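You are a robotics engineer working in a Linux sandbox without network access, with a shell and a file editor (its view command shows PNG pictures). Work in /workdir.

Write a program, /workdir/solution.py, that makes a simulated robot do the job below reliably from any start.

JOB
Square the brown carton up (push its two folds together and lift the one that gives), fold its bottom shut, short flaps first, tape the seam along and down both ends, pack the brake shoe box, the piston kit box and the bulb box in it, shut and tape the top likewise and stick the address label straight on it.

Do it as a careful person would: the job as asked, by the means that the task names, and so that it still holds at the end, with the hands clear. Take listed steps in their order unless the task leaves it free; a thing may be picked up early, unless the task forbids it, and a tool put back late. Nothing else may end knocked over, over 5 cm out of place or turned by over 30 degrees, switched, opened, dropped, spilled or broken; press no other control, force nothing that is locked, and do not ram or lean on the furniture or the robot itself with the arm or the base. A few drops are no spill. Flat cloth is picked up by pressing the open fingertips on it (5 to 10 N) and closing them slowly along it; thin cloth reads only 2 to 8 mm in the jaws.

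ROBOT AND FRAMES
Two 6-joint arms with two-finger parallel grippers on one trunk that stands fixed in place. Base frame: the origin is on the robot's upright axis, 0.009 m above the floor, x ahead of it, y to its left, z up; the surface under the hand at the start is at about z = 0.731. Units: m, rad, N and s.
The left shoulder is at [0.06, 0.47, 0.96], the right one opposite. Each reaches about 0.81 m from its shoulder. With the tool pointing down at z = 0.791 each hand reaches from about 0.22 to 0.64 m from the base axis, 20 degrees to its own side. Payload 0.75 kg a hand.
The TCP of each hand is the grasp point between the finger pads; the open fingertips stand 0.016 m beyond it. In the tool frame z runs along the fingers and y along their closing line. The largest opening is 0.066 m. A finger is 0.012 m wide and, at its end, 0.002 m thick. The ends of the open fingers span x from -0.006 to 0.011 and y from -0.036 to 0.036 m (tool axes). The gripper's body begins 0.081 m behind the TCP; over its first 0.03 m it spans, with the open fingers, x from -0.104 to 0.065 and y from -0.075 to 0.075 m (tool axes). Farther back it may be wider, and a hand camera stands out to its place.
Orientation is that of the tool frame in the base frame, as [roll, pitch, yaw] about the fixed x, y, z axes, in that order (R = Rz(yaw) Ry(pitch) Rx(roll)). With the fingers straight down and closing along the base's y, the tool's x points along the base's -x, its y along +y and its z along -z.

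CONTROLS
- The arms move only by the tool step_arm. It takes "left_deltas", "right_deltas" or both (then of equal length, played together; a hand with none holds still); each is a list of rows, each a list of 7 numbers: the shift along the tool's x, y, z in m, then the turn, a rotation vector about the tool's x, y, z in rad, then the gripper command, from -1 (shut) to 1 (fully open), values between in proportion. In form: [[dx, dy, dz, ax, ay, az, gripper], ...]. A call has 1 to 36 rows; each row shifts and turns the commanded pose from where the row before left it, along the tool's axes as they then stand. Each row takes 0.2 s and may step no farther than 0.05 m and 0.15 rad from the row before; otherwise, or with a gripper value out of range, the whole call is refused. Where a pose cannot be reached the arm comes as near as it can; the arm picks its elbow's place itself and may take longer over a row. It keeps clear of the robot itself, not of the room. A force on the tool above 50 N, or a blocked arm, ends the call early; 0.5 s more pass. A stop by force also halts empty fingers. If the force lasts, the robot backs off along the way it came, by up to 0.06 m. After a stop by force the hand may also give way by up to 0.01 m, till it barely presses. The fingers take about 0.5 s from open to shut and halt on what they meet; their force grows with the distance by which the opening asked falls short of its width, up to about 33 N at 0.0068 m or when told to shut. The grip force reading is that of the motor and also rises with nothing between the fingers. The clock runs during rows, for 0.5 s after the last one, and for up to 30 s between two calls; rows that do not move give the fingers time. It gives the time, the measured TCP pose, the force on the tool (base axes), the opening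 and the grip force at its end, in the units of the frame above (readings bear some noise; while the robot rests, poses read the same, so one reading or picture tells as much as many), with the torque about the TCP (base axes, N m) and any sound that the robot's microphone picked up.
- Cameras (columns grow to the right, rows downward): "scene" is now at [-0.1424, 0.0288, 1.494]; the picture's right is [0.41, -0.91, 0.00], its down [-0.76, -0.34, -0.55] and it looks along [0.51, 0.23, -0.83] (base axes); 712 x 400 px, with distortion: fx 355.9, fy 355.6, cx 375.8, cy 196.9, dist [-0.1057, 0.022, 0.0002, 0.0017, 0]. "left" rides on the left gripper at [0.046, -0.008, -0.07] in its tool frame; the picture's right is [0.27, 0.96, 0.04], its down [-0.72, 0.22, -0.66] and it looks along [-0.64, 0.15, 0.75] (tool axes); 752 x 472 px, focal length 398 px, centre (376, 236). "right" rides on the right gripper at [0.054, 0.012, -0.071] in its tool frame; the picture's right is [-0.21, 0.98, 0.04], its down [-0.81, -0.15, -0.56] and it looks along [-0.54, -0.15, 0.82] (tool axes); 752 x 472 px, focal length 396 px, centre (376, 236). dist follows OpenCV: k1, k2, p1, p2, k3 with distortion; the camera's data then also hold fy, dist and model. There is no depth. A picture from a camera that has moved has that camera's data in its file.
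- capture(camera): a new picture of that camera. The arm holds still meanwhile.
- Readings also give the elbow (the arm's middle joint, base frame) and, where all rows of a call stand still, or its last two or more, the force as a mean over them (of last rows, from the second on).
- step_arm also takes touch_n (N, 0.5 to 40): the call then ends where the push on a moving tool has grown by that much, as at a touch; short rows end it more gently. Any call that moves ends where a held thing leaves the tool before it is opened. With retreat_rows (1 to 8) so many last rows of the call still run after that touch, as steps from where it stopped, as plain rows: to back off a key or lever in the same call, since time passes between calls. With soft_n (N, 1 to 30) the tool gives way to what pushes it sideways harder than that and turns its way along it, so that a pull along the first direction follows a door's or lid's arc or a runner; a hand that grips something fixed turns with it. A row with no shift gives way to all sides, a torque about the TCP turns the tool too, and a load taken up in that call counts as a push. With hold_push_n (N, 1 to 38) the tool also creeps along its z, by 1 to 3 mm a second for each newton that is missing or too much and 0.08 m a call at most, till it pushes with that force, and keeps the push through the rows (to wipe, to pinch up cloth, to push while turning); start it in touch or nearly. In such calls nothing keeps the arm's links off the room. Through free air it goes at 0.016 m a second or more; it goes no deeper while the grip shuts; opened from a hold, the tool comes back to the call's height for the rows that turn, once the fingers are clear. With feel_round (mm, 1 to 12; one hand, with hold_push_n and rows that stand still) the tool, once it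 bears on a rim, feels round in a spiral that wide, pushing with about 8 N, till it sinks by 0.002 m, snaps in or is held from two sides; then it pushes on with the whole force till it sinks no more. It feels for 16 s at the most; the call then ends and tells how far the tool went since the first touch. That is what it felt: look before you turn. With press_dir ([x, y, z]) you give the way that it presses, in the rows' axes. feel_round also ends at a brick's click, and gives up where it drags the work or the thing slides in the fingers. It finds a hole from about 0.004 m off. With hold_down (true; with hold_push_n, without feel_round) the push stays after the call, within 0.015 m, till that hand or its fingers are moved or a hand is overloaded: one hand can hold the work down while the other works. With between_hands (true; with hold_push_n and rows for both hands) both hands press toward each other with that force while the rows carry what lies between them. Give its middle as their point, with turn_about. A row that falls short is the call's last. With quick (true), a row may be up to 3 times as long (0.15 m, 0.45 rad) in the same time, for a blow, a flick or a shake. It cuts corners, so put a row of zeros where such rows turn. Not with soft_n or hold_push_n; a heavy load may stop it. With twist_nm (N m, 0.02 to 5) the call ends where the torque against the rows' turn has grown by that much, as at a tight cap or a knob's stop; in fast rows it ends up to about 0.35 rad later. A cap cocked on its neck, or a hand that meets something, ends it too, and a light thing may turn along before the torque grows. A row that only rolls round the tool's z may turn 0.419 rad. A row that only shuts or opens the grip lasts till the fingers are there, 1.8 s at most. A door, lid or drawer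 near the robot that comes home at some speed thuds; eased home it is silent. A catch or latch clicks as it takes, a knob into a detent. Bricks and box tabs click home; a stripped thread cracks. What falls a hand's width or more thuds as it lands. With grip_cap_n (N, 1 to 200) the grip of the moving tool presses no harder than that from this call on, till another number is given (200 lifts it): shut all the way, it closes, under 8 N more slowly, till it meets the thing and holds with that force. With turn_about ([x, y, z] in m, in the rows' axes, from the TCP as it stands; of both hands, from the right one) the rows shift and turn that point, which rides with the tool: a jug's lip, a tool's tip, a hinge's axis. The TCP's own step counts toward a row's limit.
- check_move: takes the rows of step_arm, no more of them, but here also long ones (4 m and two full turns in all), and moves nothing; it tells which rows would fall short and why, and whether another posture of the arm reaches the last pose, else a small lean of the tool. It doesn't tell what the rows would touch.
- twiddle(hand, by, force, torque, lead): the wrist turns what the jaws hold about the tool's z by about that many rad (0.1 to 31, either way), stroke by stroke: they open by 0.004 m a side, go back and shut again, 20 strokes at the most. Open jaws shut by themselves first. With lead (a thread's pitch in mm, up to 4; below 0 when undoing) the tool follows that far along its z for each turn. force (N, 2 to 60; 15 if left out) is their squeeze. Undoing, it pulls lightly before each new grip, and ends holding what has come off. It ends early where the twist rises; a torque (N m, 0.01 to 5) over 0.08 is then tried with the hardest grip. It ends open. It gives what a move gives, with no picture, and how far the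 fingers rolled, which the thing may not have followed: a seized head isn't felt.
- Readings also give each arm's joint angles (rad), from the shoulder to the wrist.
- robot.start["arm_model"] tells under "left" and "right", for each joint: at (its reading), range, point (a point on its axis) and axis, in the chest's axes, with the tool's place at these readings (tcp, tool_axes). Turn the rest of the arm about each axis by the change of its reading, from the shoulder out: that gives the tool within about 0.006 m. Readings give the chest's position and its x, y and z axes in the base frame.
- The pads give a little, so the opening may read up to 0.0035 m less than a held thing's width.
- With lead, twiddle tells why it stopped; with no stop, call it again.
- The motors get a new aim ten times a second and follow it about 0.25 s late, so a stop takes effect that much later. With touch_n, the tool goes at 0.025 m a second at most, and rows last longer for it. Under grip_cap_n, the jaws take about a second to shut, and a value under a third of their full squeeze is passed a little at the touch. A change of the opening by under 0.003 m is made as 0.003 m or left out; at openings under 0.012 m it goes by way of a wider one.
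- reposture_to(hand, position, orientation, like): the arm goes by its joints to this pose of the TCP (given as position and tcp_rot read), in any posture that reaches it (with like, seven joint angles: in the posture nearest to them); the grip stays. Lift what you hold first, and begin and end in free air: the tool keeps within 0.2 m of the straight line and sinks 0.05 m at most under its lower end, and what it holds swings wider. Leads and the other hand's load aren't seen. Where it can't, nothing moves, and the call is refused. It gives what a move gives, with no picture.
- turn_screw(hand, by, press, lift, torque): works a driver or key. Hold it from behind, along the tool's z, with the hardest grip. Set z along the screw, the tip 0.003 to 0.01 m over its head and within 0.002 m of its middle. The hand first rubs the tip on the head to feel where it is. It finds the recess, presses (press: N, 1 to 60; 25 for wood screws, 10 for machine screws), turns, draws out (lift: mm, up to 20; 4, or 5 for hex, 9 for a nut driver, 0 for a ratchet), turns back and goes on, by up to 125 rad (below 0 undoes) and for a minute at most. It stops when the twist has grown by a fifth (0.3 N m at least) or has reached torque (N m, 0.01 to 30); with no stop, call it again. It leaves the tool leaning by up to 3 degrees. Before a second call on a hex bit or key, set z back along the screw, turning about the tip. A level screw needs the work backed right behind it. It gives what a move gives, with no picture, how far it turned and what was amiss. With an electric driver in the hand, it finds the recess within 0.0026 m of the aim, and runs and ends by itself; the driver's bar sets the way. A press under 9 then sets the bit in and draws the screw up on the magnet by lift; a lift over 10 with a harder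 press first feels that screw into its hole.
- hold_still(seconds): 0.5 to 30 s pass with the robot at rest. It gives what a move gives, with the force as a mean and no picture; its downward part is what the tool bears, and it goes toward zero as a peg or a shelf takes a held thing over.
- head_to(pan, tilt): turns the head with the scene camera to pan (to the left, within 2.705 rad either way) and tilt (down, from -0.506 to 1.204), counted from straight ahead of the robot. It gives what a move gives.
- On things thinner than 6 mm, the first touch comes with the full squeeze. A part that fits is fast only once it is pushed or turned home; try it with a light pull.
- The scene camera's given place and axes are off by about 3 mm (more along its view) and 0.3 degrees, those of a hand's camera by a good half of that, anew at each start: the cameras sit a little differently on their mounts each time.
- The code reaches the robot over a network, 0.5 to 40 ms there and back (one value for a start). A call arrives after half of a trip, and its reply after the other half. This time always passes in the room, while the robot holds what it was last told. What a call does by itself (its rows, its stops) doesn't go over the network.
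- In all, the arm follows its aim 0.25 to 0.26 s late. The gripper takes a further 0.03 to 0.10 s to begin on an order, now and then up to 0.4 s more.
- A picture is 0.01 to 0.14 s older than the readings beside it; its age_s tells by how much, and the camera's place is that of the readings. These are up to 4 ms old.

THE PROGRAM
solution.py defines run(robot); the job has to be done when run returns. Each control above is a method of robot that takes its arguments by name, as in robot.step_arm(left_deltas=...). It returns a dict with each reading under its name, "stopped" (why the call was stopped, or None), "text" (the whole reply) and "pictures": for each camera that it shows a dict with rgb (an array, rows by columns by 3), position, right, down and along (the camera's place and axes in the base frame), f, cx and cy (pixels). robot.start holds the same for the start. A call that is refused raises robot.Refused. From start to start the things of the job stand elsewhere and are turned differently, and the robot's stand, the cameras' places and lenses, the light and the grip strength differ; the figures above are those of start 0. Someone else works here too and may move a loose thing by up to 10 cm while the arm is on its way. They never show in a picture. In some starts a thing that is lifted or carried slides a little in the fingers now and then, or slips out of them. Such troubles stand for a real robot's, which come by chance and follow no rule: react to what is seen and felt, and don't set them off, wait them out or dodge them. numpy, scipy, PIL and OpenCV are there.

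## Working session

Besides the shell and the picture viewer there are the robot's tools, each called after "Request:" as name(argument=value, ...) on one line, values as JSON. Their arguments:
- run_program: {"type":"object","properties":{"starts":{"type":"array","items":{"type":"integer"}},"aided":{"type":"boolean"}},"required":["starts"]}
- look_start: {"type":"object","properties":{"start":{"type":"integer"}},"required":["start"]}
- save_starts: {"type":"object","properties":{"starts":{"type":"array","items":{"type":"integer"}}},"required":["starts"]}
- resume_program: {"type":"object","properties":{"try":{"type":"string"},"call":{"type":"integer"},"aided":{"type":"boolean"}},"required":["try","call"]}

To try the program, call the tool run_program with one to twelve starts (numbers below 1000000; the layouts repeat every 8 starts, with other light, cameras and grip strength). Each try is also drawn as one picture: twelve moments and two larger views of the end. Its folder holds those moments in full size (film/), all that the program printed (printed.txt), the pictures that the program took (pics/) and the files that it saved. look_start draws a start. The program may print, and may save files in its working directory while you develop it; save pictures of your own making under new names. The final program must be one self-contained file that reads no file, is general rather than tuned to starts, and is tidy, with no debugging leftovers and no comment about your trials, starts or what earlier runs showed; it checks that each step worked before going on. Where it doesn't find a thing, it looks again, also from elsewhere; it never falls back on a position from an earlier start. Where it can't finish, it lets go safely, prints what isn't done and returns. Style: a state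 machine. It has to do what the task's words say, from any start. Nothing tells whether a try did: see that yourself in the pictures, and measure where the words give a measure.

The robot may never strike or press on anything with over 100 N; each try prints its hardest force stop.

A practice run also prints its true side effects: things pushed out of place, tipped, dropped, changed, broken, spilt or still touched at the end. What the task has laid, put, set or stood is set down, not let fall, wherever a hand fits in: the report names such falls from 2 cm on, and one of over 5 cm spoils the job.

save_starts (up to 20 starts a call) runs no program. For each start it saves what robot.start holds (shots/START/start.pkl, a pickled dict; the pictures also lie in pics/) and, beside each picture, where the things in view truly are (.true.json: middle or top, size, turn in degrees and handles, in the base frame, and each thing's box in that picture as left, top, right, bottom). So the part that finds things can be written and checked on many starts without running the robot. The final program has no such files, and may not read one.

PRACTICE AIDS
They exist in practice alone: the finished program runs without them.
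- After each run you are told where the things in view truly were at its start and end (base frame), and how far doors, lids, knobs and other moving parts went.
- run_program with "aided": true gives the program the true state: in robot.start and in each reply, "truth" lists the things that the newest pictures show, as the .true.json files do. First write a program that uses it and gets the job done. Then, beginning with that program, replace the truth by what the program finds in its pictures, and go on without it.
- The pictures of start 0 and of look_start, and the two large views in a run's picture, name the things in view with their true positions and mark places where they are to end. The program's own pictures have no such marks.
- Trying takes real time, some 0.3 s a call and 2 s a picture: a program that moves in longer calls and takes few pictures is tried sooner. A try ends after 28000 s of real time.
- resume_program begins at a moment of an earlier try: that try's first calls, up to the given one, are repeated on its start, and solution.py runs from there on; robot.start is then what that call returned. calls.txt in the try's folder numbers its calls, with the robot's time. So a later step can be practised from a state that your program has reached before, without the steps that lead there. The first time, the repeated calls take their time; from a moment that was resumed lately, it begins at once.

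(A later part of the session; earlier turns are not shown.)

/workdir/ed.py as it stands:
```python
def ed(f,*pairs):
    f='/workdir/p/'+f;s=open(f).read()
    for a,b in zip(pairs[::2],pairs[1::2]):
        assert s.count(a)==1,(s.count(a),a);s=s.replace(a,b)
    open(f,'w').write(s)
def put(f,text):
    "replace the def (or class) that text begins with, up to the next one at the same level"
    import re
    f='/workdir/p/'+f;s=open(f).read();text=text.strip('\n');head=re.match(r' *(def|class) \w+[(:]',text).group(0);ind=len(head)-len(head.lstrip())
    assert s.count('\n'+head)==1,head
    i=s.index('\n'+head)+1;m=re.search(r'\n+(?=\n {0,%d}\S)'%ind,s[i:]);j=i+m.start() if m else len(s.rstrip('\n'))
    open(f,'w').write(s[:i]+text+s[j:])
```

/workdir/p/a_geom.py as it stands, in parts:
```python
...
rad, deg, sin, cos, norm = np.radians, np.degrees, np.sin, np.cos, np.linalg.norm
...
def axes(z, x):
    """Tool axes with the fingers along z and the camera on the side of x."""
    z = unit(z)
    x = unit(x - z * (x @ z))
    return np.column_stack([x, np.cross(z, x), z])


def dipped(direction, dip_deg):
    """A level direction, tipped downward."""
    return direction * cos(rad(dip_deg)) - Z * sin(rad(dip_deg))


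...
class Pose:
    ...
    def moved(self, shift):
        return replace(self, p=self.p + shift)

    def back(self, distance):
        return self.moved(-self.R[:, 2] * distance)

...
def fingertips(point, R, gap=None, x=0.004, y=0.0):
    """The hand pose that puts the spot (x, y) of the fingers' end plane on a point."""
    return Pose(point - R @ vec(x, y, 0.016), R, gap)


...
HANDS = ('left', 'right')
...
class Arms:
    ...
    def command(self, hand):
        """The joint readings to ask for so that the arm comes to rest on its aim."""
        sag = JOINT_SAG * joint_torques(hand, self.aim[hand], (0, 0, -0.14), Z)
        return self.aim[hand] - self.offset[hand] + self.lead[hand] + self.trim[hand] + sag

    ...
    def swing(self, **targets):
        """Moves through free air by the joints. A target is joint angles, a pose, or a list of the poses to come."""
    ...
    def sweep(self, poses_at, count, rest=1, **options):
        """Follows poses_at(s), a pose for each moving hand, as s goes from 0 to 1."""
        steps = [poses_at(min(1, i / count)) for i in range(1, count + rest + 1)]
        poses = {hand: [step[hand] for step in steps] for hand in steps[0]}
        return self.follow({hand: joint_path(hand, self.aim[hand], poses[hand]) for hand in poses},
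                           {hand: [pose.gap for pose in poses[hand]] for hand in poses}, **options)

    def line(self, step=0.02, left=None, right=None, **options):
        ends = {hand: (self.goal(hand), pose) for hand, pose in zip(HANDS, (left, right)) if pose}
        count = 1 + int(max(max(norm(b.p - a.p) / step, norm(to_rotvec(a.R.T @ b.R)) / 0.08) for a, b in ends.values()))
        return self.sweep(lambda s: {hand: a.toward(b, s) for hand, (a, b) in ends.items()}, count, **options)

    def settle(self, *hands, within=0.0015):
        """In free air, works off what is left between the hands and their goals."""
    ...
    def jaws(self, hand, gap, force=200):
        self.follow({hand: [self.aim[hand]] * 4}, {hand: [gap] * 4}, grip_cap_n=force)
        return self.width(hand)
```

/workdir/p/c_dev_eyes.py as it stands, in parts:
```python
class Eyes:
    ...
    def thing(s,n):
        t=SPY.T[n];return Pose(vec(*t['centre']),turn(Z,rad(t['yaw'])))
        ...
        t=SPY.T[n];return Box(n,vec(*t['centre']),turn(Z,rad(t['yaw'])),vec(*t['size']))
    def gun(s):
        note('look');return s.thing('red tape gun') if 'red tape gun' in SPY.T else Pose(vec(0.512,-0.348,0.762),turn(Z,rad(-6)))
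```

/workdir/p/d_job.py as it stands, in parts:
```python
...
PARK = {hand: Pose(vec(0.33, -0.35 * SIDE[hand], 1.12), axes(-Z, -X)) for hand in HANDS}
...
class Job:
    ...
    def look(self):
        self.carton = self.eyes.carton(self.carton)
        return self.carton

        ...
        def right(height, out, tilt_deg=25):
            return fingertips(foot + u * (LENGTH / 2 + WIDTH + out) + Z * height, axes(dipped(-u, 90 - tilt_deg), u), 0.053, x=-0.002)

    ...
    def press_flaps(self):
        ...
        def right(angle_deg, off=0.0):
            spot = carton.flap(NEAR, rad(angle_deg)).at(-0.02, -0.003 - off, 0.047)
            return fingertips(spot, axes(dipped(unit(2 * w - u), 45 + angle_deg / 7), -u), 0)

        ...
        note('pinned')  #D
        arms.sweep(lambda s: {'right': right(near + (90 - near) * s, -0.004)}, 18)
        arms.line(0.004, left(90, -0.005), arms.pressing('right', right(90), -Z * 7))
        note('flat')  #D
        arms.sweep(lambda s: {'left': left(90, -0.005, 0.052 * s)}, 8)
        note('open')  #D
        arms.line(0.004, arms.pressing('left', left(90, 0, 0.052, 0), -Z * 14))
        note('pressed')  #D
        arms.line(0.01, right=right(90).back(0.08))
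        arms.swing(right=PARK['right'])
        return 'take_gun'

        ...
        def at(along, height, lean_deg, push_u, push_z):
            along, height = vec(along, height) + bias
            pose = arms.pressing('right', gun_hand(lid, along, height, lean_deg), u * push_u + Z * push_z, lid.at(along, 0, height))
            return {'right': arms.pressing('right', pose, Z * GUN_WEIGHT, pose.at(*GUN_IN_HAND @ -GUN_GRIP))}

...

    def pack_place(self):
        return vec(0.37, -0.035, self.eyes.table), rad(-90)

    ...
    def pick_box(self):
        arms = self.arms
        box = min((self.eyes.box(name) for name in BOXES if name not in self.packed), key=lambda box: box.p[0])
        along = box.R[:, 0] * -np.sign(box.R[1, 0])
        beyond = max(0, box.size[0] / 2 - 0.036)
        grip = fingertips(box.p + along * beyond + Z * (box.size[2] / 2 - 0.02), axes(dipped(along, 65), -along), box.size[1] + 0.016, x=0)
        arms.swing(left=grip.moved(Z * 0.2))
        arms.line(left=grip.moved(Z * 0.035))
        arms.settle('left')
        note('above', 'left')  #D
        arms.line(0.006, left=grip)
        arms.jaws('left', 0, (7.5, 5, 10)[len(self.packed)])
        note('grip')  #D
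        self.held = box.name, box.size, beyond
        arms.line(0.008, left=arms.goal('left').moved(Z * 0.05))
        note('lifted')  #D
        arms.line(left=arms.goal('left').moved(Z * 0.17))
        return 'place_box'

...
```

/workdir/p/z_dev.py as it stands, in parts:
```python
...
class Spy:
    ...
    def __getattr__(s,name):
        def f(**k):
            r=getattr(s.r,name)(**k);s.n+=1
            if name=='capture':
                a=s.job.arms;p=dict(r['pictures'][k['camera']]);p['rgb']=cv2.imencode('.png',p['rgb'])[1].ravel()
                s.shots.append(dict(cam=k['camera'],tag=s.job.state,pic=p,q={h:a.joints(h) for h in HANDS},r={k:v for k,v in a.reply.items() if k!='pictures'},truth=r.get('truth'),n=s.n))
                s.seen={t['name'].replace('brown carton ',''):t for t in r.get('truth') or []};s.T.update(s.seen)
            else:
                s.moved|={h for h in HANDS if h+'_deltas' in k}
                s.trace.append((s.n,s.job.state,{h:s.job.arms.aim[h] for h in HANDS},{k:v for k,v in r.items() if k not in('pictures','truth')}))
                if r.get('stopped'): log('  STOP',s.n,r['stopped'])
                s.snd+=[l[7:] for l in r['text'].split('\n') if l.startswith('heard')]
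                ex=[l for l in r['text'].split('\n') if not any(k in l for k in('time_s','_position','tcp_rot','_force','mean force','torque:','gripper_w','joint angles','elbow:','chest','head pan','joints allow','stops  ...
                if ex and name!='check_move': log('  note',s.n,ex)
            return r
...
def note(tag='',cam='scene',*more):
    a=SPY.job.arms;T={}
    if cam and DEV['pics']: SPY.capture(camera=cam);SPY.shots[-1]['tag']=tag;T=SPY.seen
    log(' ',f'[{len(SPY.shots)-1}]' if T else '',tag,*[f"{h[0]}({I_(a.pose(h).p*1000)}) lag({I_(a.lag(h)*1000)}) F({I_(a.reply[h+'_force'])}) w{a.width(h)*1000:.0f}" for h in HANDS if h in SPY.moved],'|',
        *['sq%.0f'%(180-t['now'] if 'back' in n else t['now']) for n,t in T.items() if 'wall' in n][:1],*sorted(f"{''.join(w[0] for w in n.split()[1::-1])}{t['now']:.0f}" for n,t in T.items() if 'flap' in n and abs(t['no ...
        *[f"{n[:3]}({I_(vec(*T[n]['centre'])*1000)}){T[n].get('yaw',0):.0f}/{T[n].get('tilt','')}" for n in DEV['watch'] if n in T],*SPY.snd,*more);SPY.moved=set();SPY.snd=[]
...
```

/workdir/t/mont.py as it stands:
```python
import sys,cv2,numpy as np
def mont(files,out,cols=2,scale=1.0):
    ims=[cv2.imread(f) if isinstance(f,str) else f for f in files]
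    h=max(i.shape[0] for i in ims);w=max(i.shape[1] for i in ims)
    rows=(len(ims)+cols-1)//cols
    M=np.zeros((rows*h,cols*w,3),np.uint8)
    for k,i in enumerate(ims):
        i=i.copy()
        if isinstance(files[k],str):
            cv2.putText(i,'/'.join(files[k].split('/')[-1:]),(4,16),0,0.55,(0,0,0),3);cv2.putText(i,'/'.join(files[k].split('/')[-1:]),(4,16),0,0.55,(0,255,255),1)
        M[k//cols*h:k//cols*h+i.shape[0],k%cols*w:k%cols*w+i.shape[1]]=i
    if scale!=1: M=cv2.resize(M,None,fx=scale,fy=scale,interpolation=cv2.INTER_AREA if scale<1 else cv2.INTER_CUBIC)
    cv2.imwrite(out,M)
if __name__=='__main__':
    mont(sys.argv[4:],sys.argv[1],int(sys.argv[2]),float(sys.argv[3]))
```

```bash
cd /workdir && sed -i 's/dipped(unit(2 \* w - u), 45/dipped(w, 45/' p/d_job.py && ./mk2 -r 071 -i 2 -stop label -w 'brown carton,brake shoe box,piston kit box,bulb box'; python3 t/dry2.py
```

```text
resume 071_start3 call 234 pick_box
dry ok 446
```

Request:
resume_program(try="071_start3", call=234, aided=true)

```text
start 3: the program ran to its end; ended at 725 s after 232 calls; force stops 2, the hardest at 76 N; side effects: none; picture: runs/073_start3/film.png
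truly, at the start (base frame, m): brown carton middle [0.428, 0.043, 0.735], turned -87.0 degrees; brake shoe box middle [0.302, 0.265, 0.755], turned -77.0 degrees; brown carton inside top [0.383, 0.041, 0.811], turned -87.0 degrees; piston kit box middle [0.388, 0.317, 0.757], turned -77.0 degrees; bulb box middle [0.465, 0.276, 0.753], turned -92.0 degrees; address label middle [0.573, 0.283, 0.808], turned -82.0 degrees; label feeder middle [0.598, 0.287, 0.77], turned -82.0 degrees; brown carton left bottom flap middle [0.341, 0.074, 0.741], turned to 0.0 degrees (shut 90.0, open 0.0); brown carton front bottom flap middle [0.339, 0.038, 0.735], turned to 0.0 degrees (shut 90.0, open 0.0); brown carton back bottom flap middle [0.348, -0.111, 0.744], turned to 0.0 degrees (shut 90.0, open 0.0); brown carton left wall middle [0.426, 0.078, 0.741], turned to 2.0 degrees (shut 90.0, open 0.0); brown carton back wall middle [0.436, -0.106, 0.744], turned to 178.0 degrees (shut 90.0, open 0.0); brown carton left top flap middle [0.511, 0.083, 0.741], turned to 0.0 degrees (shut 90.0, open 0.0); brown carton front top flap middle [0.517, 0.048, 0.735], turned to 0.0 degrees (shut 90.0, open 0.0); brown carton back top flap middle [0.525, -0.101, 0.744], turned to 0.0 degrees (shut 90.0, open 0.0)
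truly, at the end (base frame, m): brown carton middle [0.462, -0.056, 0.785], turned -62.0 degrees; brake shoe box middle [0.43, -0.16, 0.763], turned 31.0 degrees; piston kit box middle [0.386, -0.023, 0.764], turned 25.0 degrees; bulb box middle [0.415, -0.087, 0.757], turned 29.0 degrees; address label middle [0.573, 0.283, 0.808], turned -82.0 degrees; brown carton back top flap middle [0.356, -0.121, 0.859], turned to 52.1 degrees (shut 90.0, open 0.0); brown carton right top flap middle [0.43, -0.161, 0.832], turned to 90.0 degrees (shut 90.0, open 0.0); brown carton right wall middle [0.449, -0.194, 0.785], turned to 87.4 degrees (shut 90.0, open 0.0); brown carton front top flap middle [0.435, -0.071, 0.859], turned to 52.1 degrees (shut 90.0, open 0.0); brown carton back wall middle [0.33, -0.135, 0.785], turned to 92.6 degrees (shut 90.0, open 0.0); red tape gun middle [0.516, -0.369, 0.762], turned -5.0 degrees; brown carton left top flap middle [0.362, -0.03, 0.832], turned to 89.8 degrees (shut 90.0, open 0.0)
truly, parts that move: brown carton left bottom flap turns from 90 (shut) to 0 (open) degrees: 0 at the start, 0 to 89.9 on the way, 89.8 at the end; brown carton front bottom flap turns from 90 (shut) to 0 (open) degrees: 0 at the start, 0 to 90.2 on the way, 90 at the end; brown carton back bottom flap turns from 90 (shut) to 0 (open) degrees: 0 at the start, 0 to 90.2 on the way, 90.2 at the end; brown carton left wall turns from 90 (shut) to 0 (open) degrees: 2 at the start, 2 to 87.5 on the way, 87.4 at the end; brown carton back wall turns from 90 (shut) to 0 (open) degrees: 178 at the start, 92.5 to 178 on the way, 92.6 at the end; brown carton left top flap turns from 90 (shut) to 0 (open) degrees: 0 at the start, 0 to 120.6 on the way, 89.8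 at the end; brown carton front top flap turns from 90 (shut) to 0 (open) degrees: 0 at the start, 0 to 90 on the way, 52.1 at the end; brown carton back top flap turns from 90 (shut) to 0 (open) degrees: 0 at the start, -2.3 to 90.3 on the way, 52.1 at the end
```

```bash
cd /workdir && ./LD | sed 's/ e [-0-9,]*$//; s/ w22//; s/ w0//g' | cut -c1-130 | grep -v -e above -e look -e ' in ' -e ' out '
```

```text
== 0 pick_box call 234 t=357
  [1] grip l(0,0,0) w58 | 
  [2] lifted l(3,-1,2) w58 | bra(298,266,803)-77/3
== 1 place_box call 243 t=372
  [4] over l(0,-1,0) w58 | bra(367,-35,977)-1/12
  [6] down l(0,0,-4) w58 | bra(368,-94,774)-1/18
  [7] open l(0,0,-4) w66 | bra(368,-97,763)0/0
== 2 pick_box call 254 t=388
  [10] grip l(0,-1,1) w58 | pis(386,316,757)-77/0
  [11] lifted l(3,-1,2) w58 | pis(384,316,807)-77/0
== 3 place_box call 263 t=404
  [13] over l(0,0,-1) w58 | pis(390,-36,982)-2/12
  [15] down l(-2,3,-10) w58 | pis(396,23,783)-2/17
  [16] open l(-3,4,-11) w66 | pis(398,28,764)-2/0
== 4 pick_box call 278 t=425
  [19] grip l(-3,2,-10) w39 | 
  [20] lifted l(2,-2,2) w39 | bul(460,280,791)-92/1
== 5 place_box call 287 t=441
  [22] over l(1,0,0) w39 | bul(386,-38,964)-2/13
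  [24] down l(-2,0,-8) w37 | bul(390,-35,757)-2/1
  [25] open l(-1,2,-7) w51 | bra(365,-106,763)0/0
== 6 shift call 299 t=459
  [28]  l(-7,-9,1) w43 r(-1,8,0) w44 | bro(447,-34,785)-95/90 bra(363,-103,763)-3/0 pis(402,36,764)-8/0 bul(391,-34,757)-5/0
  [29]  l(-6,-9,14) w43 r(1,7,10) w43 | bro(442,-34,786)-95/83 bra(356,-102,774)-3/7 pis(396,36,772)-8/7 bul(384,-33,765)-5/8
  [30]  l(-1,-8,13) w43 r(-6,11,1) w43 | bro(462,-58,789)-64/82 bra(424,-161,780)28/8 pis(386,-22,772)22/8 bul(412,-88,769)26/8
  [31]  l(6,2,-5) w43 r(-9,19,-1) w44 | bro(461,-60,785)-62/90 bra(429,-163,763)31/0 pis(386,-26,764)25/0 bul(415,-90,757)28/0
  [32]  l(3,2,4) w43 r(-1,0,-3) w43 | bro(461,-55,785)-62/90 bra(428,-159,763)30/0 pis(386,-21,764)25/0 bul(414,-85,757)28/0
== 7 fold_short call 319 t=494
  [34] 0 l(1,-1,-1) r(0,0,-1) | 
  [35] 35 l(2,-2,0) r(-6,8,-4) | tl33 tr21
  [36] 55 l(-2,-4,-2) r(-4,7,-7) | tl52 tr43
  [37] 70 l(-4,-5,-2) r(-3,4,-9) | tl66 tr58
  [38] 100 l(-5,-2,-8) r(-1,1,-7) | tl92 tr93
  [39] 130 l(-4,2,-9) r(1,-3,-8) | tl121 tr118
  [40] 65 l(-1,-1,1) r(2,-1,-2) | tl63 tr61
== 8 fold_long call 344 t=531
  [43] held l(-1,1,1) w3 r(3,-8,-4) w66 | tl101 tr94
  [44] 44 l(-6,-1,-3) w3 | tf40 bra(430,-159,763)30/0
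== 9 press_flaps call 367 t=575
  [46] pinned l(-10,3,-21) r(1,1,0) | tf87 tl90 tr89
  [47] flat l(-6,0,-9) r(-2,-7,-11) | tb83
  [48] open l(-10,-2,-9) w53 | tf85
  [49] pressed l(-15,5,-27) w52 | tb90 tf89
  STOP 386 stopped (right hand): the force on the tool passed its limit at 50 N (the readings are from after the stop) (hand on th
  note 386 ['stopped (right hand): the force on the tool passed its limit at 50 N (the readings are from after the stop) (hand on 
== 10 take_gun call 387 t=612
  [51] grip r(0,0,0) | 
== 11 tape call 396 t=631
  [53] 142,-48,-30,0,0 r(0,0,-3) | roller 142,4,-41
  [54] 126,-48,-30,-4,0 r(0,1,-1) | roller 116,1,-40
  [55] 126,-48,-30,-5,0 r(-1,1,0) | roller 103,0,-40
  [56] 126,-48,-30,-6,0 r(0,1,1) | roller 95,-1,-40
  [57] 126,-48,-30,-7,0 r(1,0,1) | roller 91,-3,-39
  [58] 126,-48,-30,-8,0 r(1,-1,1) | roller 87,-4,-38
  [59] 126,-48,-30,-9,0 r(0,0,1) | roller 86,-4,-38
  [60] 126,-48,-30,-10,0 r(0,0,1) | roller 83,-6,-37
  [61] 126,-48,-30,-11,0 r(1,-1,1) | roller 79,-6,-36
  [62] 126,-5,-30,-11,0 r(1,-1,3) | roller 80,-6,5
  [63] 124,5,-30,-5,0 r(0,0,2) | roller 94,-2,12
  [64] 110,16,-29,-2,0 r(0,-1,3) | roller 90,2,19
  [65] 103,12,-28,0,-8 r(0,1,0) | roller 95,-6,-1
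  [66] 70,12,-15,0,-10 r(1,0,2) | roller 62,-8,-16
  [67] hold l(-33,-4,-67) | 
  [68] 0,12,8,0,-10 r(1,1,0) | roller -12,-7,-13
  [69] -60,12,25,0,-10 r(-1,1,-1) | roller -76,-7,-14
  [70] -105,12,40,0,-8 r(1,2,-1) | roller -123,-7,-14
  [71] -130,10,48,0,-5 r(1,2,-3) | roller -148,-5,-9
  [72] -130,-15,56,0,0 r(0,1,-5) | roller -145,2,-17
  [73] -126,-17,56,5,0 r(-1,2,4) | roller -125,5,-23
  [74] -126,-17,56,6,0 r(1,1,6) | roller -107,3,-23
  [75] -126,-55,56,6,0 r(0,1,-4) | roller -95,5,-55
  [76] -126,-55,35,6,0 r(1,0,6) | roller -90,4,-67
  [77] -152,-50,25,0,0 r(0,0,4) | roller -135,2,-61
  [78] -166,60,15,0,0 r(1,0,6) | roller -150,2,46
  [79] 100,100,0,0,0 r(2,0,2) | roller 116,0,88
== 12 put_gun call 457 t=702
  [80] down l(22,-30,-11) r(-14,-2,-34) | 
== 13 label call 466 t=725
```

```bash
cd /workdir && grep -e STOP -e note runs/073_start3/log.txt | cut -c1-420; python3 t/v.py -i=49,50,51,53 -n 2 -s 1
```

```text
  STOP 386 stopped (right hand): the force on the tool passed its limit at 50 N (the readings are from after the stop) (hand on the other arm); the commanded pose is now the measured one
  note 386 ['stopped (right hand): the force on the tool passed its limit at 50 N (the readings are from after the stop) (hand on the other arm); the commanded pose is now the measured one']
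  STOP 391 stopped in row 6 (right hand): the force on the tool passed its limit at 76 N (the readings are from after the stop); the commanded pose is now the measured one
```

View /workdir/t/a.png

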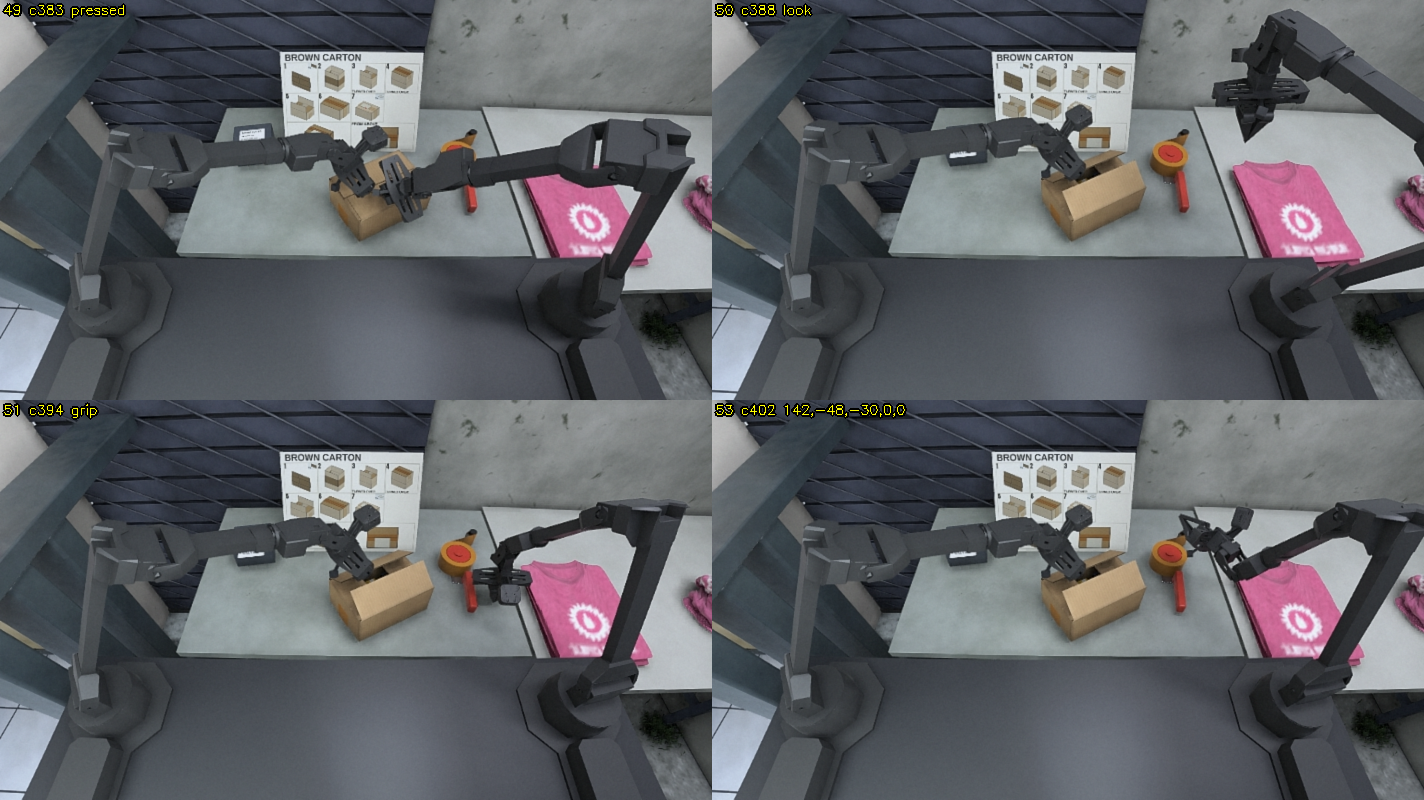

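```bash
cd /workdir
PYTHONPATH=. python3 - <<'E'
from ed import *
ed('d_job.py',"(7.5, 5, 10)[len(self.packed)]","7.5",
"        arms.line(0.01, right=right(90).back(0.08))\n","        arms.line(0.01, right=right(90).back(0.05))\n        arms.line(0.03, right=right(90).back(0.08).moved(u * 0.2 + Z * 0.06))\n",
"    def pack_place(self):",'''    def label(self):
        arms, label = self.arms, self.eyes.label()
        along = label.R[:, 1]
        grip = fingertips(label.p - along * (0.057 - 0.014), axes(dipped(along, 18), np.cross(Z, along)), 0.02, x=0)
        arms.swing(left=grip.back(0.06).moved(Z * 0.1))
        arms.line(left=grip.back(0.04))
        arms.settle('left')
        note('before', 'left')  #D
        arms.line(0.006, left=grip)
        arms.settle('left')
        note('at', 'left')  #D
        arms.jaws('left', 0)
        note('grip', 'left')  #D
        note('grip')  #D
        grip = replace(grip, gap=0)
        arms.line(0.006, left=grip.moved(Z * 0.02 - along * 0.03))
        note('pull')  #D
        arms.line(0.008, left=grip.moved(Z * 0.05 - along * 0.08))
        note('pull')  #D
        arms.line(0.01, left=grip.moved(Z * 0.14 - along * 0.13))
        note('pull')  #D
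        note('pull', 'left')  #D
        return 'done'

    def pack_place(self):''')
ed('c_dev_eyes.py',"    def gun(s):","    def label(s):\n        note('look');return s.thing('address label')\n    def gun(s):")
ed('z_dev.py',"{h:s.job.arms.aim[h] for h in HANDS},","{h:(s.job.arms.aim[h]-s.job.arms.offset[h],s.job.arms.command(h),s.job.arms.lead[h],s.job.arms.trim[h],h+'_deltas' in k) for h in HANDS},")
E
./mk2 -r 073 -i 9 -w 'brown carton,address label'; python3 t/dry2.py
```

```text
resume 073_start3 call 367 press_flaps
press_flaps call 384 right limit/jump 8 [  26.  -11.  121. -179.  -32.  -92.] 0.258
press_flaps call 385 right limit/jump 0 [ 26. -11. 120. 174. -27. -88.] 0.254
dry ok 482
```

Request:
resume_program(try="073_start3", call=367, aided=true)

```text
start 3: the program ran to its end; ended at 750 s after 121 calls; force stops 0; side effects: pa label is still touched; picture: runs/074_start3/film.png
truly, at the start (base frame, m): brown carton middle [0.428, 0.043, 0.735], turned -87.0 degrees; brake shoe box middle [0.302, 0.265, 0.755], turned -77.0 degrees; brown carton inside top [0.383, 0.041, 0.811], turned -87.0 degrees; piston kit box middle [0.388, 0.317, 0.757], turned -77.0 degrees; bulb box middle [0.465, 0.276, 0.753], turned -92.0 degrees; address label middle [0.573, 0.283, 0.808], turned -82.0 degrees; label feeder middle [0.598, 0.287, 0.77], turned -82.0 degrees; brown carton left bottom flap middle [0.341, 0.074, 0.741], turned to 0.0 degrees (shut 90.0, open 0.0); brown carton front bottom flap middle [0.339, 0.038, 0.735], turned to 0.0 degrees (shut 90.0, open 0.0); brown carton back bottom flap middle [0.348, -0.111, 0.744], turned to 0.0 degrees (shut 90.0, open 0.0); brown carton left wall middle [0.426, 0.078,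 0.741], turned to 2.0 degrees (shut 90.0, open 0.0); brown carton back wall middle [0.436, -0.106, 0.744], turned to 178.0 degrees (shut 90.0, open 0.0); brown carton left top flap middle [0.511, 0.083, 0.741], turned to 0.0 degrees (shut 90.0, open 0.0); brown carton front top flap middle [0.517, 0.048, 0.735], turned to 0.0 degrees (shut 90.0, open 0.0); brown carton back top flap middle [0.525, -0.101, 0.744], turned to 0.0 degrees (shut 90.0, open 0.0)
truly, at the end (base frame, m): brown carton middle [0.462, -0.057, 0.785], turned -62.0 degrees; bulb box middle [0.415, -0.087, 0.757], turned 29.0 degrees; address label middle [0.436, 0.263, 0.926], turned -81.0 degrees; label feeder middle [0.598, 0.287, 0.77], turned -82.0 degrees; brown carton left wall middle [0.342, 0.002, 0.785], turned to 87.5 degrees (shut 90.0, open 0.0); brown carton left top flap middle [0.362, -0.03, 0.832], turned to 89.9 degrees (shut 90.0, open 0.0); brown carton front top flap middle [0.428, -0.075, 0.836], turned to 90.2 degrees (shut 90.0, open 0.0); brown carton right top flap middle [0.429, -0.162, 0.832], turned to 89.9 degrees (shut 90.0, open 0.0); brown carton back top flap middle [0.363, -0.117, 0.836], turned to 90.2 degrees (shut 90.0, open 0.0); brown carton right wall middle [0.449, -0.194, 0.785], turned to 87.5 degrees (shut 90.0, open 0.0); brown carton back wall middle [0.33, -0.135, 0.785], turned to 92.5 degrees (shut 90.0, open 0.0); red tape gun middle [0.514, -0.355, 0.762], turned -6.0 degrees; carton leaflet middle [0.701, -0.019, 0.866], turned -90.0 degrees
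truly, parts that move: brown carton left bottom flap turns from 90 (shut) to 0 (open) degrees: 0 at the start, 0 to 89.9 on the way, 89.7 at the end; brown carton front bottom flap turns from 90 (shut) to 0 (open) degrees: 0 at the start, 0 to 90.2 on the way, 90 at the end; brown carton back bottom flap turns from 90 (shut) to 0 (open) degrees: 0 at the start, 0 to 0 on the way, 0 at the end; brown carton left wall turns from 90 (shut) to 0 (open) degrees: 2 at the start, 2 to 87.5 on the way, 87.5 at the end; brown carton back wall turns from 90 (shut) to 0 (open) degrees: 178 at the start, 92.5 to 178 on the way, 92.5 at the end; brown carton left top flap turns from 90 (shut) to 0 (open) degrees: 0 at the start, 0 to 120.6 on the way, 89.9 at the end; brown carton front top flap turns from 90 (shut) to 0 (open) degrees: 0 at the start, 0 to 90.2 on the way, 90.2 at the end; brown carton back top flap turns from 90 (shut) to 0 (open) degrees: 0 at the start, -2.3 to 90.3 on the way, 90.2 at the end
```

```bash
cd /workdir && ./LD | sed 's/ e [-0-9,]*$//; s/ w22//; s/ w0//g' | cut -c1-130 | grep -v -e look
```

```text
== 0 press_flaps call 367 t=575
  [1] pinned l(-11,4,-23) r(1,1,0) | tf85 tl90 tr89
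  [2] flat l(-6,-2,-7) r(-1,-7,-11) | tb84 tf88
  [3] open l(-11,-2,-9) w52 | tf86
  [4] pressed l(-14,5,-26) w52 | tb90 tf89
  note 385 ['right hand out of reach, approached as far as the arm can: row 8 (row 8: joint 4 at its end (1 is at the shoulder); s
== 1 take_gun call 389 t=615
  [6] grip r(1,0,0) | 
== 2 tape call 400 t=634
  [8] 142,-48,-30,0,0 r(1,-1,5) | roller 141,1,-48
  [9] 126,-48,-30,-4,0 r(-1,8,7) | rip roller 128,-2,-51
  [10] 126,-48,-30,-5,0 r(-1,8,7) | roller 127,-3,-52
  [11] 126,-5,-30,-5,0 r(-1,6,9) | snap, rip roller 126,-4,-11
  [12] 124,5,-30,-5,0 r(-2,8,10) | rip roller 126,-4,-3
  [13] 124,10,-30,-5,0 r(-2,6,10) | roller 125,-3,2
  [14] 124,15,-30,-5,0 r(-2,5,8) | rip roller 119,-2,13
  [15] 124,20,-30,-5,0 r(0,0,10) | roller 111,-4,18
  [16] 110,16,-29,-2,0 r(1,0,8) | roller 105,-2,20
  [17] 103,12,-28,0,-8 r(-1,3,0) | roller 101,-4,13
  [18] 70,12,-15,0,-10 r(-1,3,-8) | rip roller 73,-3,11
  [19] hold l(-1,6,-28) | 
  [20] 0,12,8,0,-10 r(-2,1,-13) | rip, rip roller 5,1,13
  [21] -60,12,25,0,-10 r(-2,2,-11) | rip roller -54,-1,12
  [22] -105,12,40,0,-8 r(-1,2,-9) | rip, rip roller -102,-3,12
  [23] -130,10,48,0,-5 r(-1,3,3) | roller -135,-5,-3
  [24] -130,-15,56,0,0 r(0,2,4) | roller -133,1,-14
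  [25] -126,-17,56,5,0 r(8,-2,6) | rip roller -124,0,-17
  [26] -126,-17,56,6,0 r(11,-3,10) | rip roller -122,-1,-22
  [27] -126,-55,56,6,0 r(11,-4,0) | rip, snap, rip roller -122,1,-53
  [28] -126,-55,35,6,0 r(14,-7,4) | rip, snap roller -120,0,-54
  [29] -152,-50,25,0,0 r(1,1,16) | roller -146,-2,-59
  [30] -166,60,15,0,0 r(0,-1,16) | roller -160,-2,51
  [31] 100,100,0,0,0 r(-1,1,6) | roller 106,-1,99
== 3 put_gun call 455 t=699
  [32] down l(-1,-2,-1) r(0,1,-2) | 
== 4 label call 464 t=722
  [34] before l(1,1,0) w20 | 
  [35] at l(0,1,1) w20 | 
  [36] grip l(-2,2,-6) | add(574,283,814)-82/0
  [37] grip | 
  [38] pull l(0,0,1) | add(542,280,820)-81/12
  [39] pull l(0,0,0) | add(486,272,835)-81/33
  [40] pull l(0,0,0) | add(436,263,926)-81/33
  [41] pull | 
== 5 done call 488 t=750
```

```bash
cd /workdir && python3 t/v.py -i=34,35,36,41,38,40 -n 3 -s 0.8
```

```text
(no output)
```

View /workdir/t/a.png

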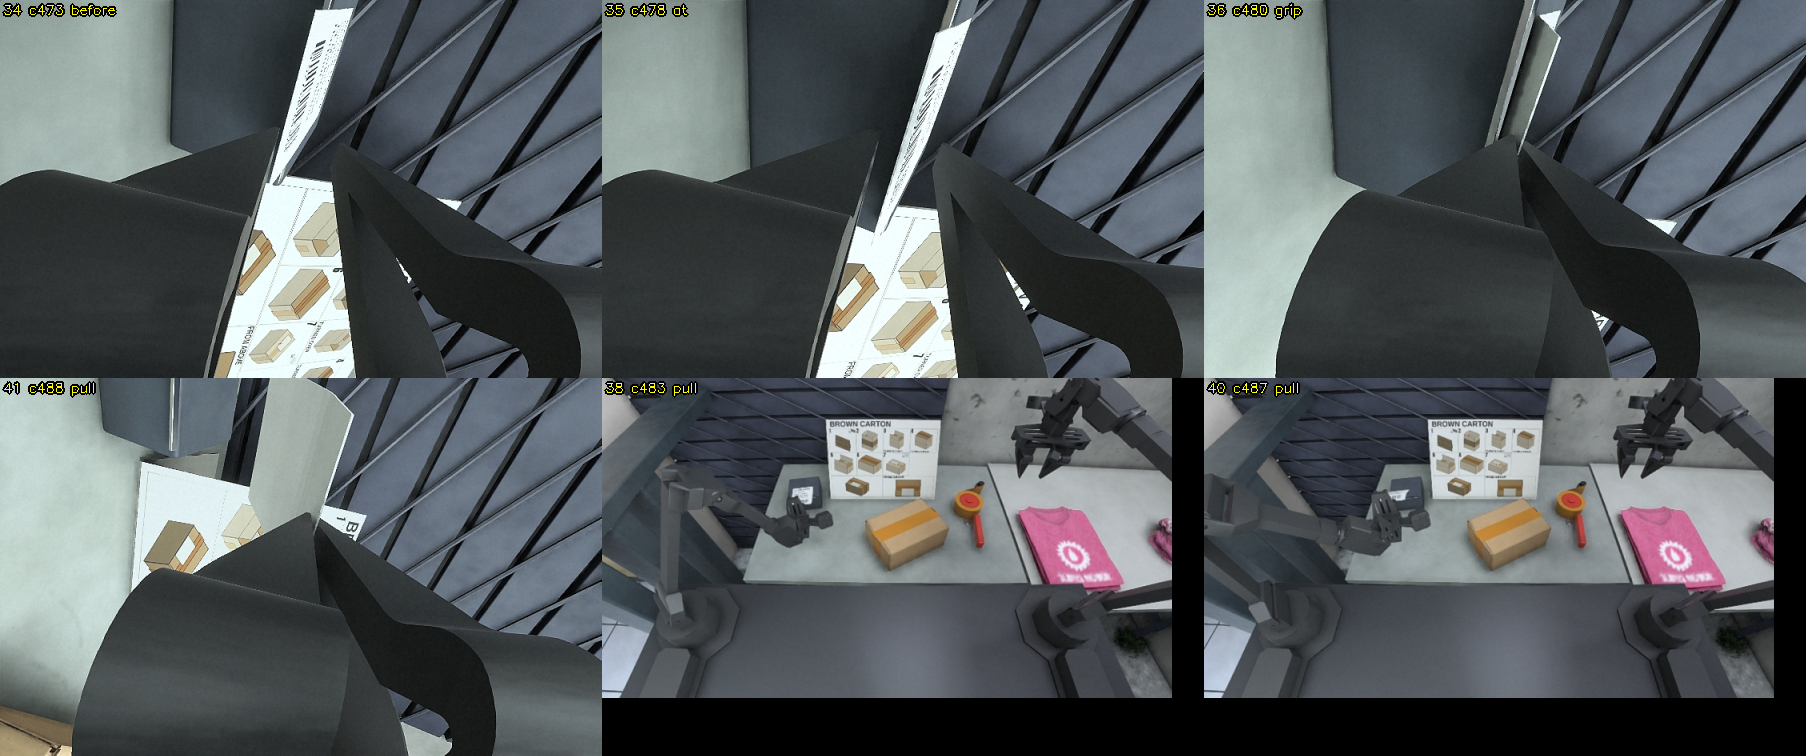

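```bash
cd /workdir
PYTHONPATH=. python3 - <<'E'
from ed import *
ed('d_job.py',"    def pack_place(self):",'''    def lay_label(self):
        arms, carton = self.arms, self.look()
        lid, u, w = carton.lid(), carton.R[:, 0], carton.R[:, 1]

        def left(angle_deg, gap=0.0):
            spot = lid.at(0.057 - 0.1 * cos(rad(angle_deg)), 0, 0.004 + 0.1 * sin(rad(angle_deg)))
            return fingertips(spot, axes(dipped(u, 22), w), gap, x=0)

        arms.swing(left=left(35).moved(Z * 0.04))
        arms.line(0.01, left=left(35).moved(Z * 0.01))
        arms.settle('left')
        note('above')  #D
        for a, b in ((35, 25), (25, 12), (12, 0)):
            arms.sweep(lambda s: {'left': left(a + (b - a) * s)}, 5)
            note(b, 'left')  #D
        note()  #D
        arms.jaws('left', 0.008)
        note('open', 'left')  #D
        arms.line(0.004, left=left(0, 0.008).moved(-u * 0.02))
        note('back', 'left')  #D
        arms.line(0.004, left=left(0, 0.008).moved(-u * 0.04 + Z * 0.01))
        note('back', 'left')  #D
        arms.line(left=left(0, 0.008).moved(-u * 0.1 + Z * 0.05))
        note()  #D
        return 'done'

    def pack_place(self):''')
E
./mk2 -r 074 -i 5 -state lay_label -w 'brown carton,address label'; python3 t/dry2.py
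```

```text
resume 074_start3 call 488 done
dry ok 506
```

Request:
resume_program(try="074_start3", call=488, aided=true)

```text
start 3: the program ran to its end; ended at 768 s after 20 calls; force stops 0; side effects: none; picture: runs/075_start3/film.png
truly, at the start (base frame, m): brown carton middle [0.428, 0.043, 0.735], turned -87.0 degrees; brake shoe box middle [0.302, 0.265, 0.755], turned -77.0 degrees; brown carton inside top [0.383, 0.041, 0.811], turned -87.0 degrees; piston kit box middle [0.388, 0.317, 0.757], turned -77.0 degrees; bulb box middle [0.465, 0.276, 0.753], turned -92.0 degrees; address label middle [0.573, 0.283, 0.808], turned -82.0 degrees; label feeder middle [0.598, 0.287, 0.77], turned -82.0 degrees; brown carton left bottom flap middle [0.341, 0.074, 0.741], turned to 0.0 degrees (shut 90.0, open 0.0); brown carton front bottom flap middle [0.339, 0.038, 0.735], turned to 0.0 degrees (shut 90.0, open 0.0); brown carton back bottom flap middle [0.348, -0.111, 0.744], turned to 0.0 degrees (shut 90.0, open 0.0); brown carton left wall middle [0.426, 0.078, 0.741], turned to 2.0 degrees (shut 90.0, open 0.0); brown carton back wall middle [0.436, -0.106, 0.744], turned to 178.0 degrees (shut 90.0, open 0.0); brown carton left top flap middle [0.511, 0.083, 0.741], turned to 0.0 degrees (shut 90.0, open 0.0); brown carton front top flap middle [0.517, 0.048, 0.735], turned to 0.0 degrees (shut 90.0, open 0.0); brown carton back top flap middle [0.525, -0.101, 0.744], turned to 0.0 degrees (shut 90.0, open 0.0)
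truly, at the end (base frame, m): brown carton middle [0.462, -0.057, 0.785], turned -62.0 degrees; address label middle [0.396, -0.099, 0.838], turned -151.0 degrees; brown carton left top flap middle [0.362, -0.03, 0.832], turned to 89.9 degrees (shut 90.0, open 0.0); brown carton left wall middle [0.342, 0.002, 0.785], turned to 87.5 degrees (shut 90.0, open 0.0); brown carton front top flap middle [0.428, -0.075, 0.836], turned to 90.2 degrees (shut 90.0, open 0.0); brown carton back top flap middle [0.363, -0.117, 0.836], turned to 90.2 degrees (shut 90.0, open 0.0); brown carton back wall middle [0.33, -0.135, 0.785], turned to 92.5 degrees (shut 90.0, open 0.0); brown carton right top flap middle [0.429, -0.162, 0.832], turned to 89.9 degrees (shut 90.0, open 0.0); brown carton right wall middle [0.449, -0.194, 0.785], turned to 87.5 degrees (shut 90.0, open 0.0); carton leaflet middle [0.701, -0.019, 0.866], turned -90.0 degrees; label feeder middle [0.598, 0.287, 0.77], turned -82.0 degrees; red tape gun middle [0.514, -0.355, 0.762], turned -6.0 degrees
truly, parts that move: brown carton left bottom flap turns from 90 (shut) to 0 (open) degrees: 0 at the start, 0 to 89.7 on the way, 89.7 at the end; brown carton front bottom flap turns from 90 (shut) to 0 (open) degrees: 0 at the start, 0 to 90 on the way, 90 at the end; brown carton back bottom flap turns from 90 (shut) to 0 (open) degrees: 0 at the start, 0 to 0 on the way, 0 at the end; brown carton left wall turns from 90 (shut) to 0 (open) degrees: 2 at the start, 2 to 87.5 on the way, 87.5 at the end; brown carton back wall turns from 90 (shut) to 0 (open) degrees: 178 at the start, 92.5 to 178 on the way, 92.5 at the end; brown carton left top flap turns from 90 (shut) to 0 (open) degrees: 0 at the start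, 0 to 90 on the way, 89.9 at the end; brown carton front top flap turns from 90 (shut) to 0 (open) degrees: 0 at the start, 0 to 90.2 on the way, 90.2 at the end; brown carton back top flap turns from 90 (shut) to 0 (open) degrees: 0 at the start, -1.4 to 90.3 on the way, 90.2 at the end
```

```bash
cd /workdir && ./LD | cut -c1-130;  python3 t/v.py -i=2,3,4,6,7,8,1,5,9 -n 3 -c 200,0,400,300 -s 1.2
```

```text
== 0 lay_label call 488 t=750
  [0] look | sq88 tb90 tf90 tl90 tr90 bro(462,-57,785)-62/90 add(436,263,926)-81/33
  [1] above l(0,0,1) w0 | add(400,-106,879)-151/37
  [2] 25 l(1,1,1) w0 | add(399,-103,862)-151/27
  [3] 12 l(-1,1,0) w0 | add(397,-100,851)-151/13
  [4] 0 l(-1,2,-6) w0 | add(397,-100,844)-151/0
  [5]  | 
  [6] open l(0,2,-4) w8 | add(396,-99,842)-151/0
  [7] back l(-1,4,-5) w8 | add(396,-99,838)-151/0
  [8] back l(2,-1,6) w8 | 
  [9]  l(2,0,5) w8 | 
== 1 done call 508 t=768
```

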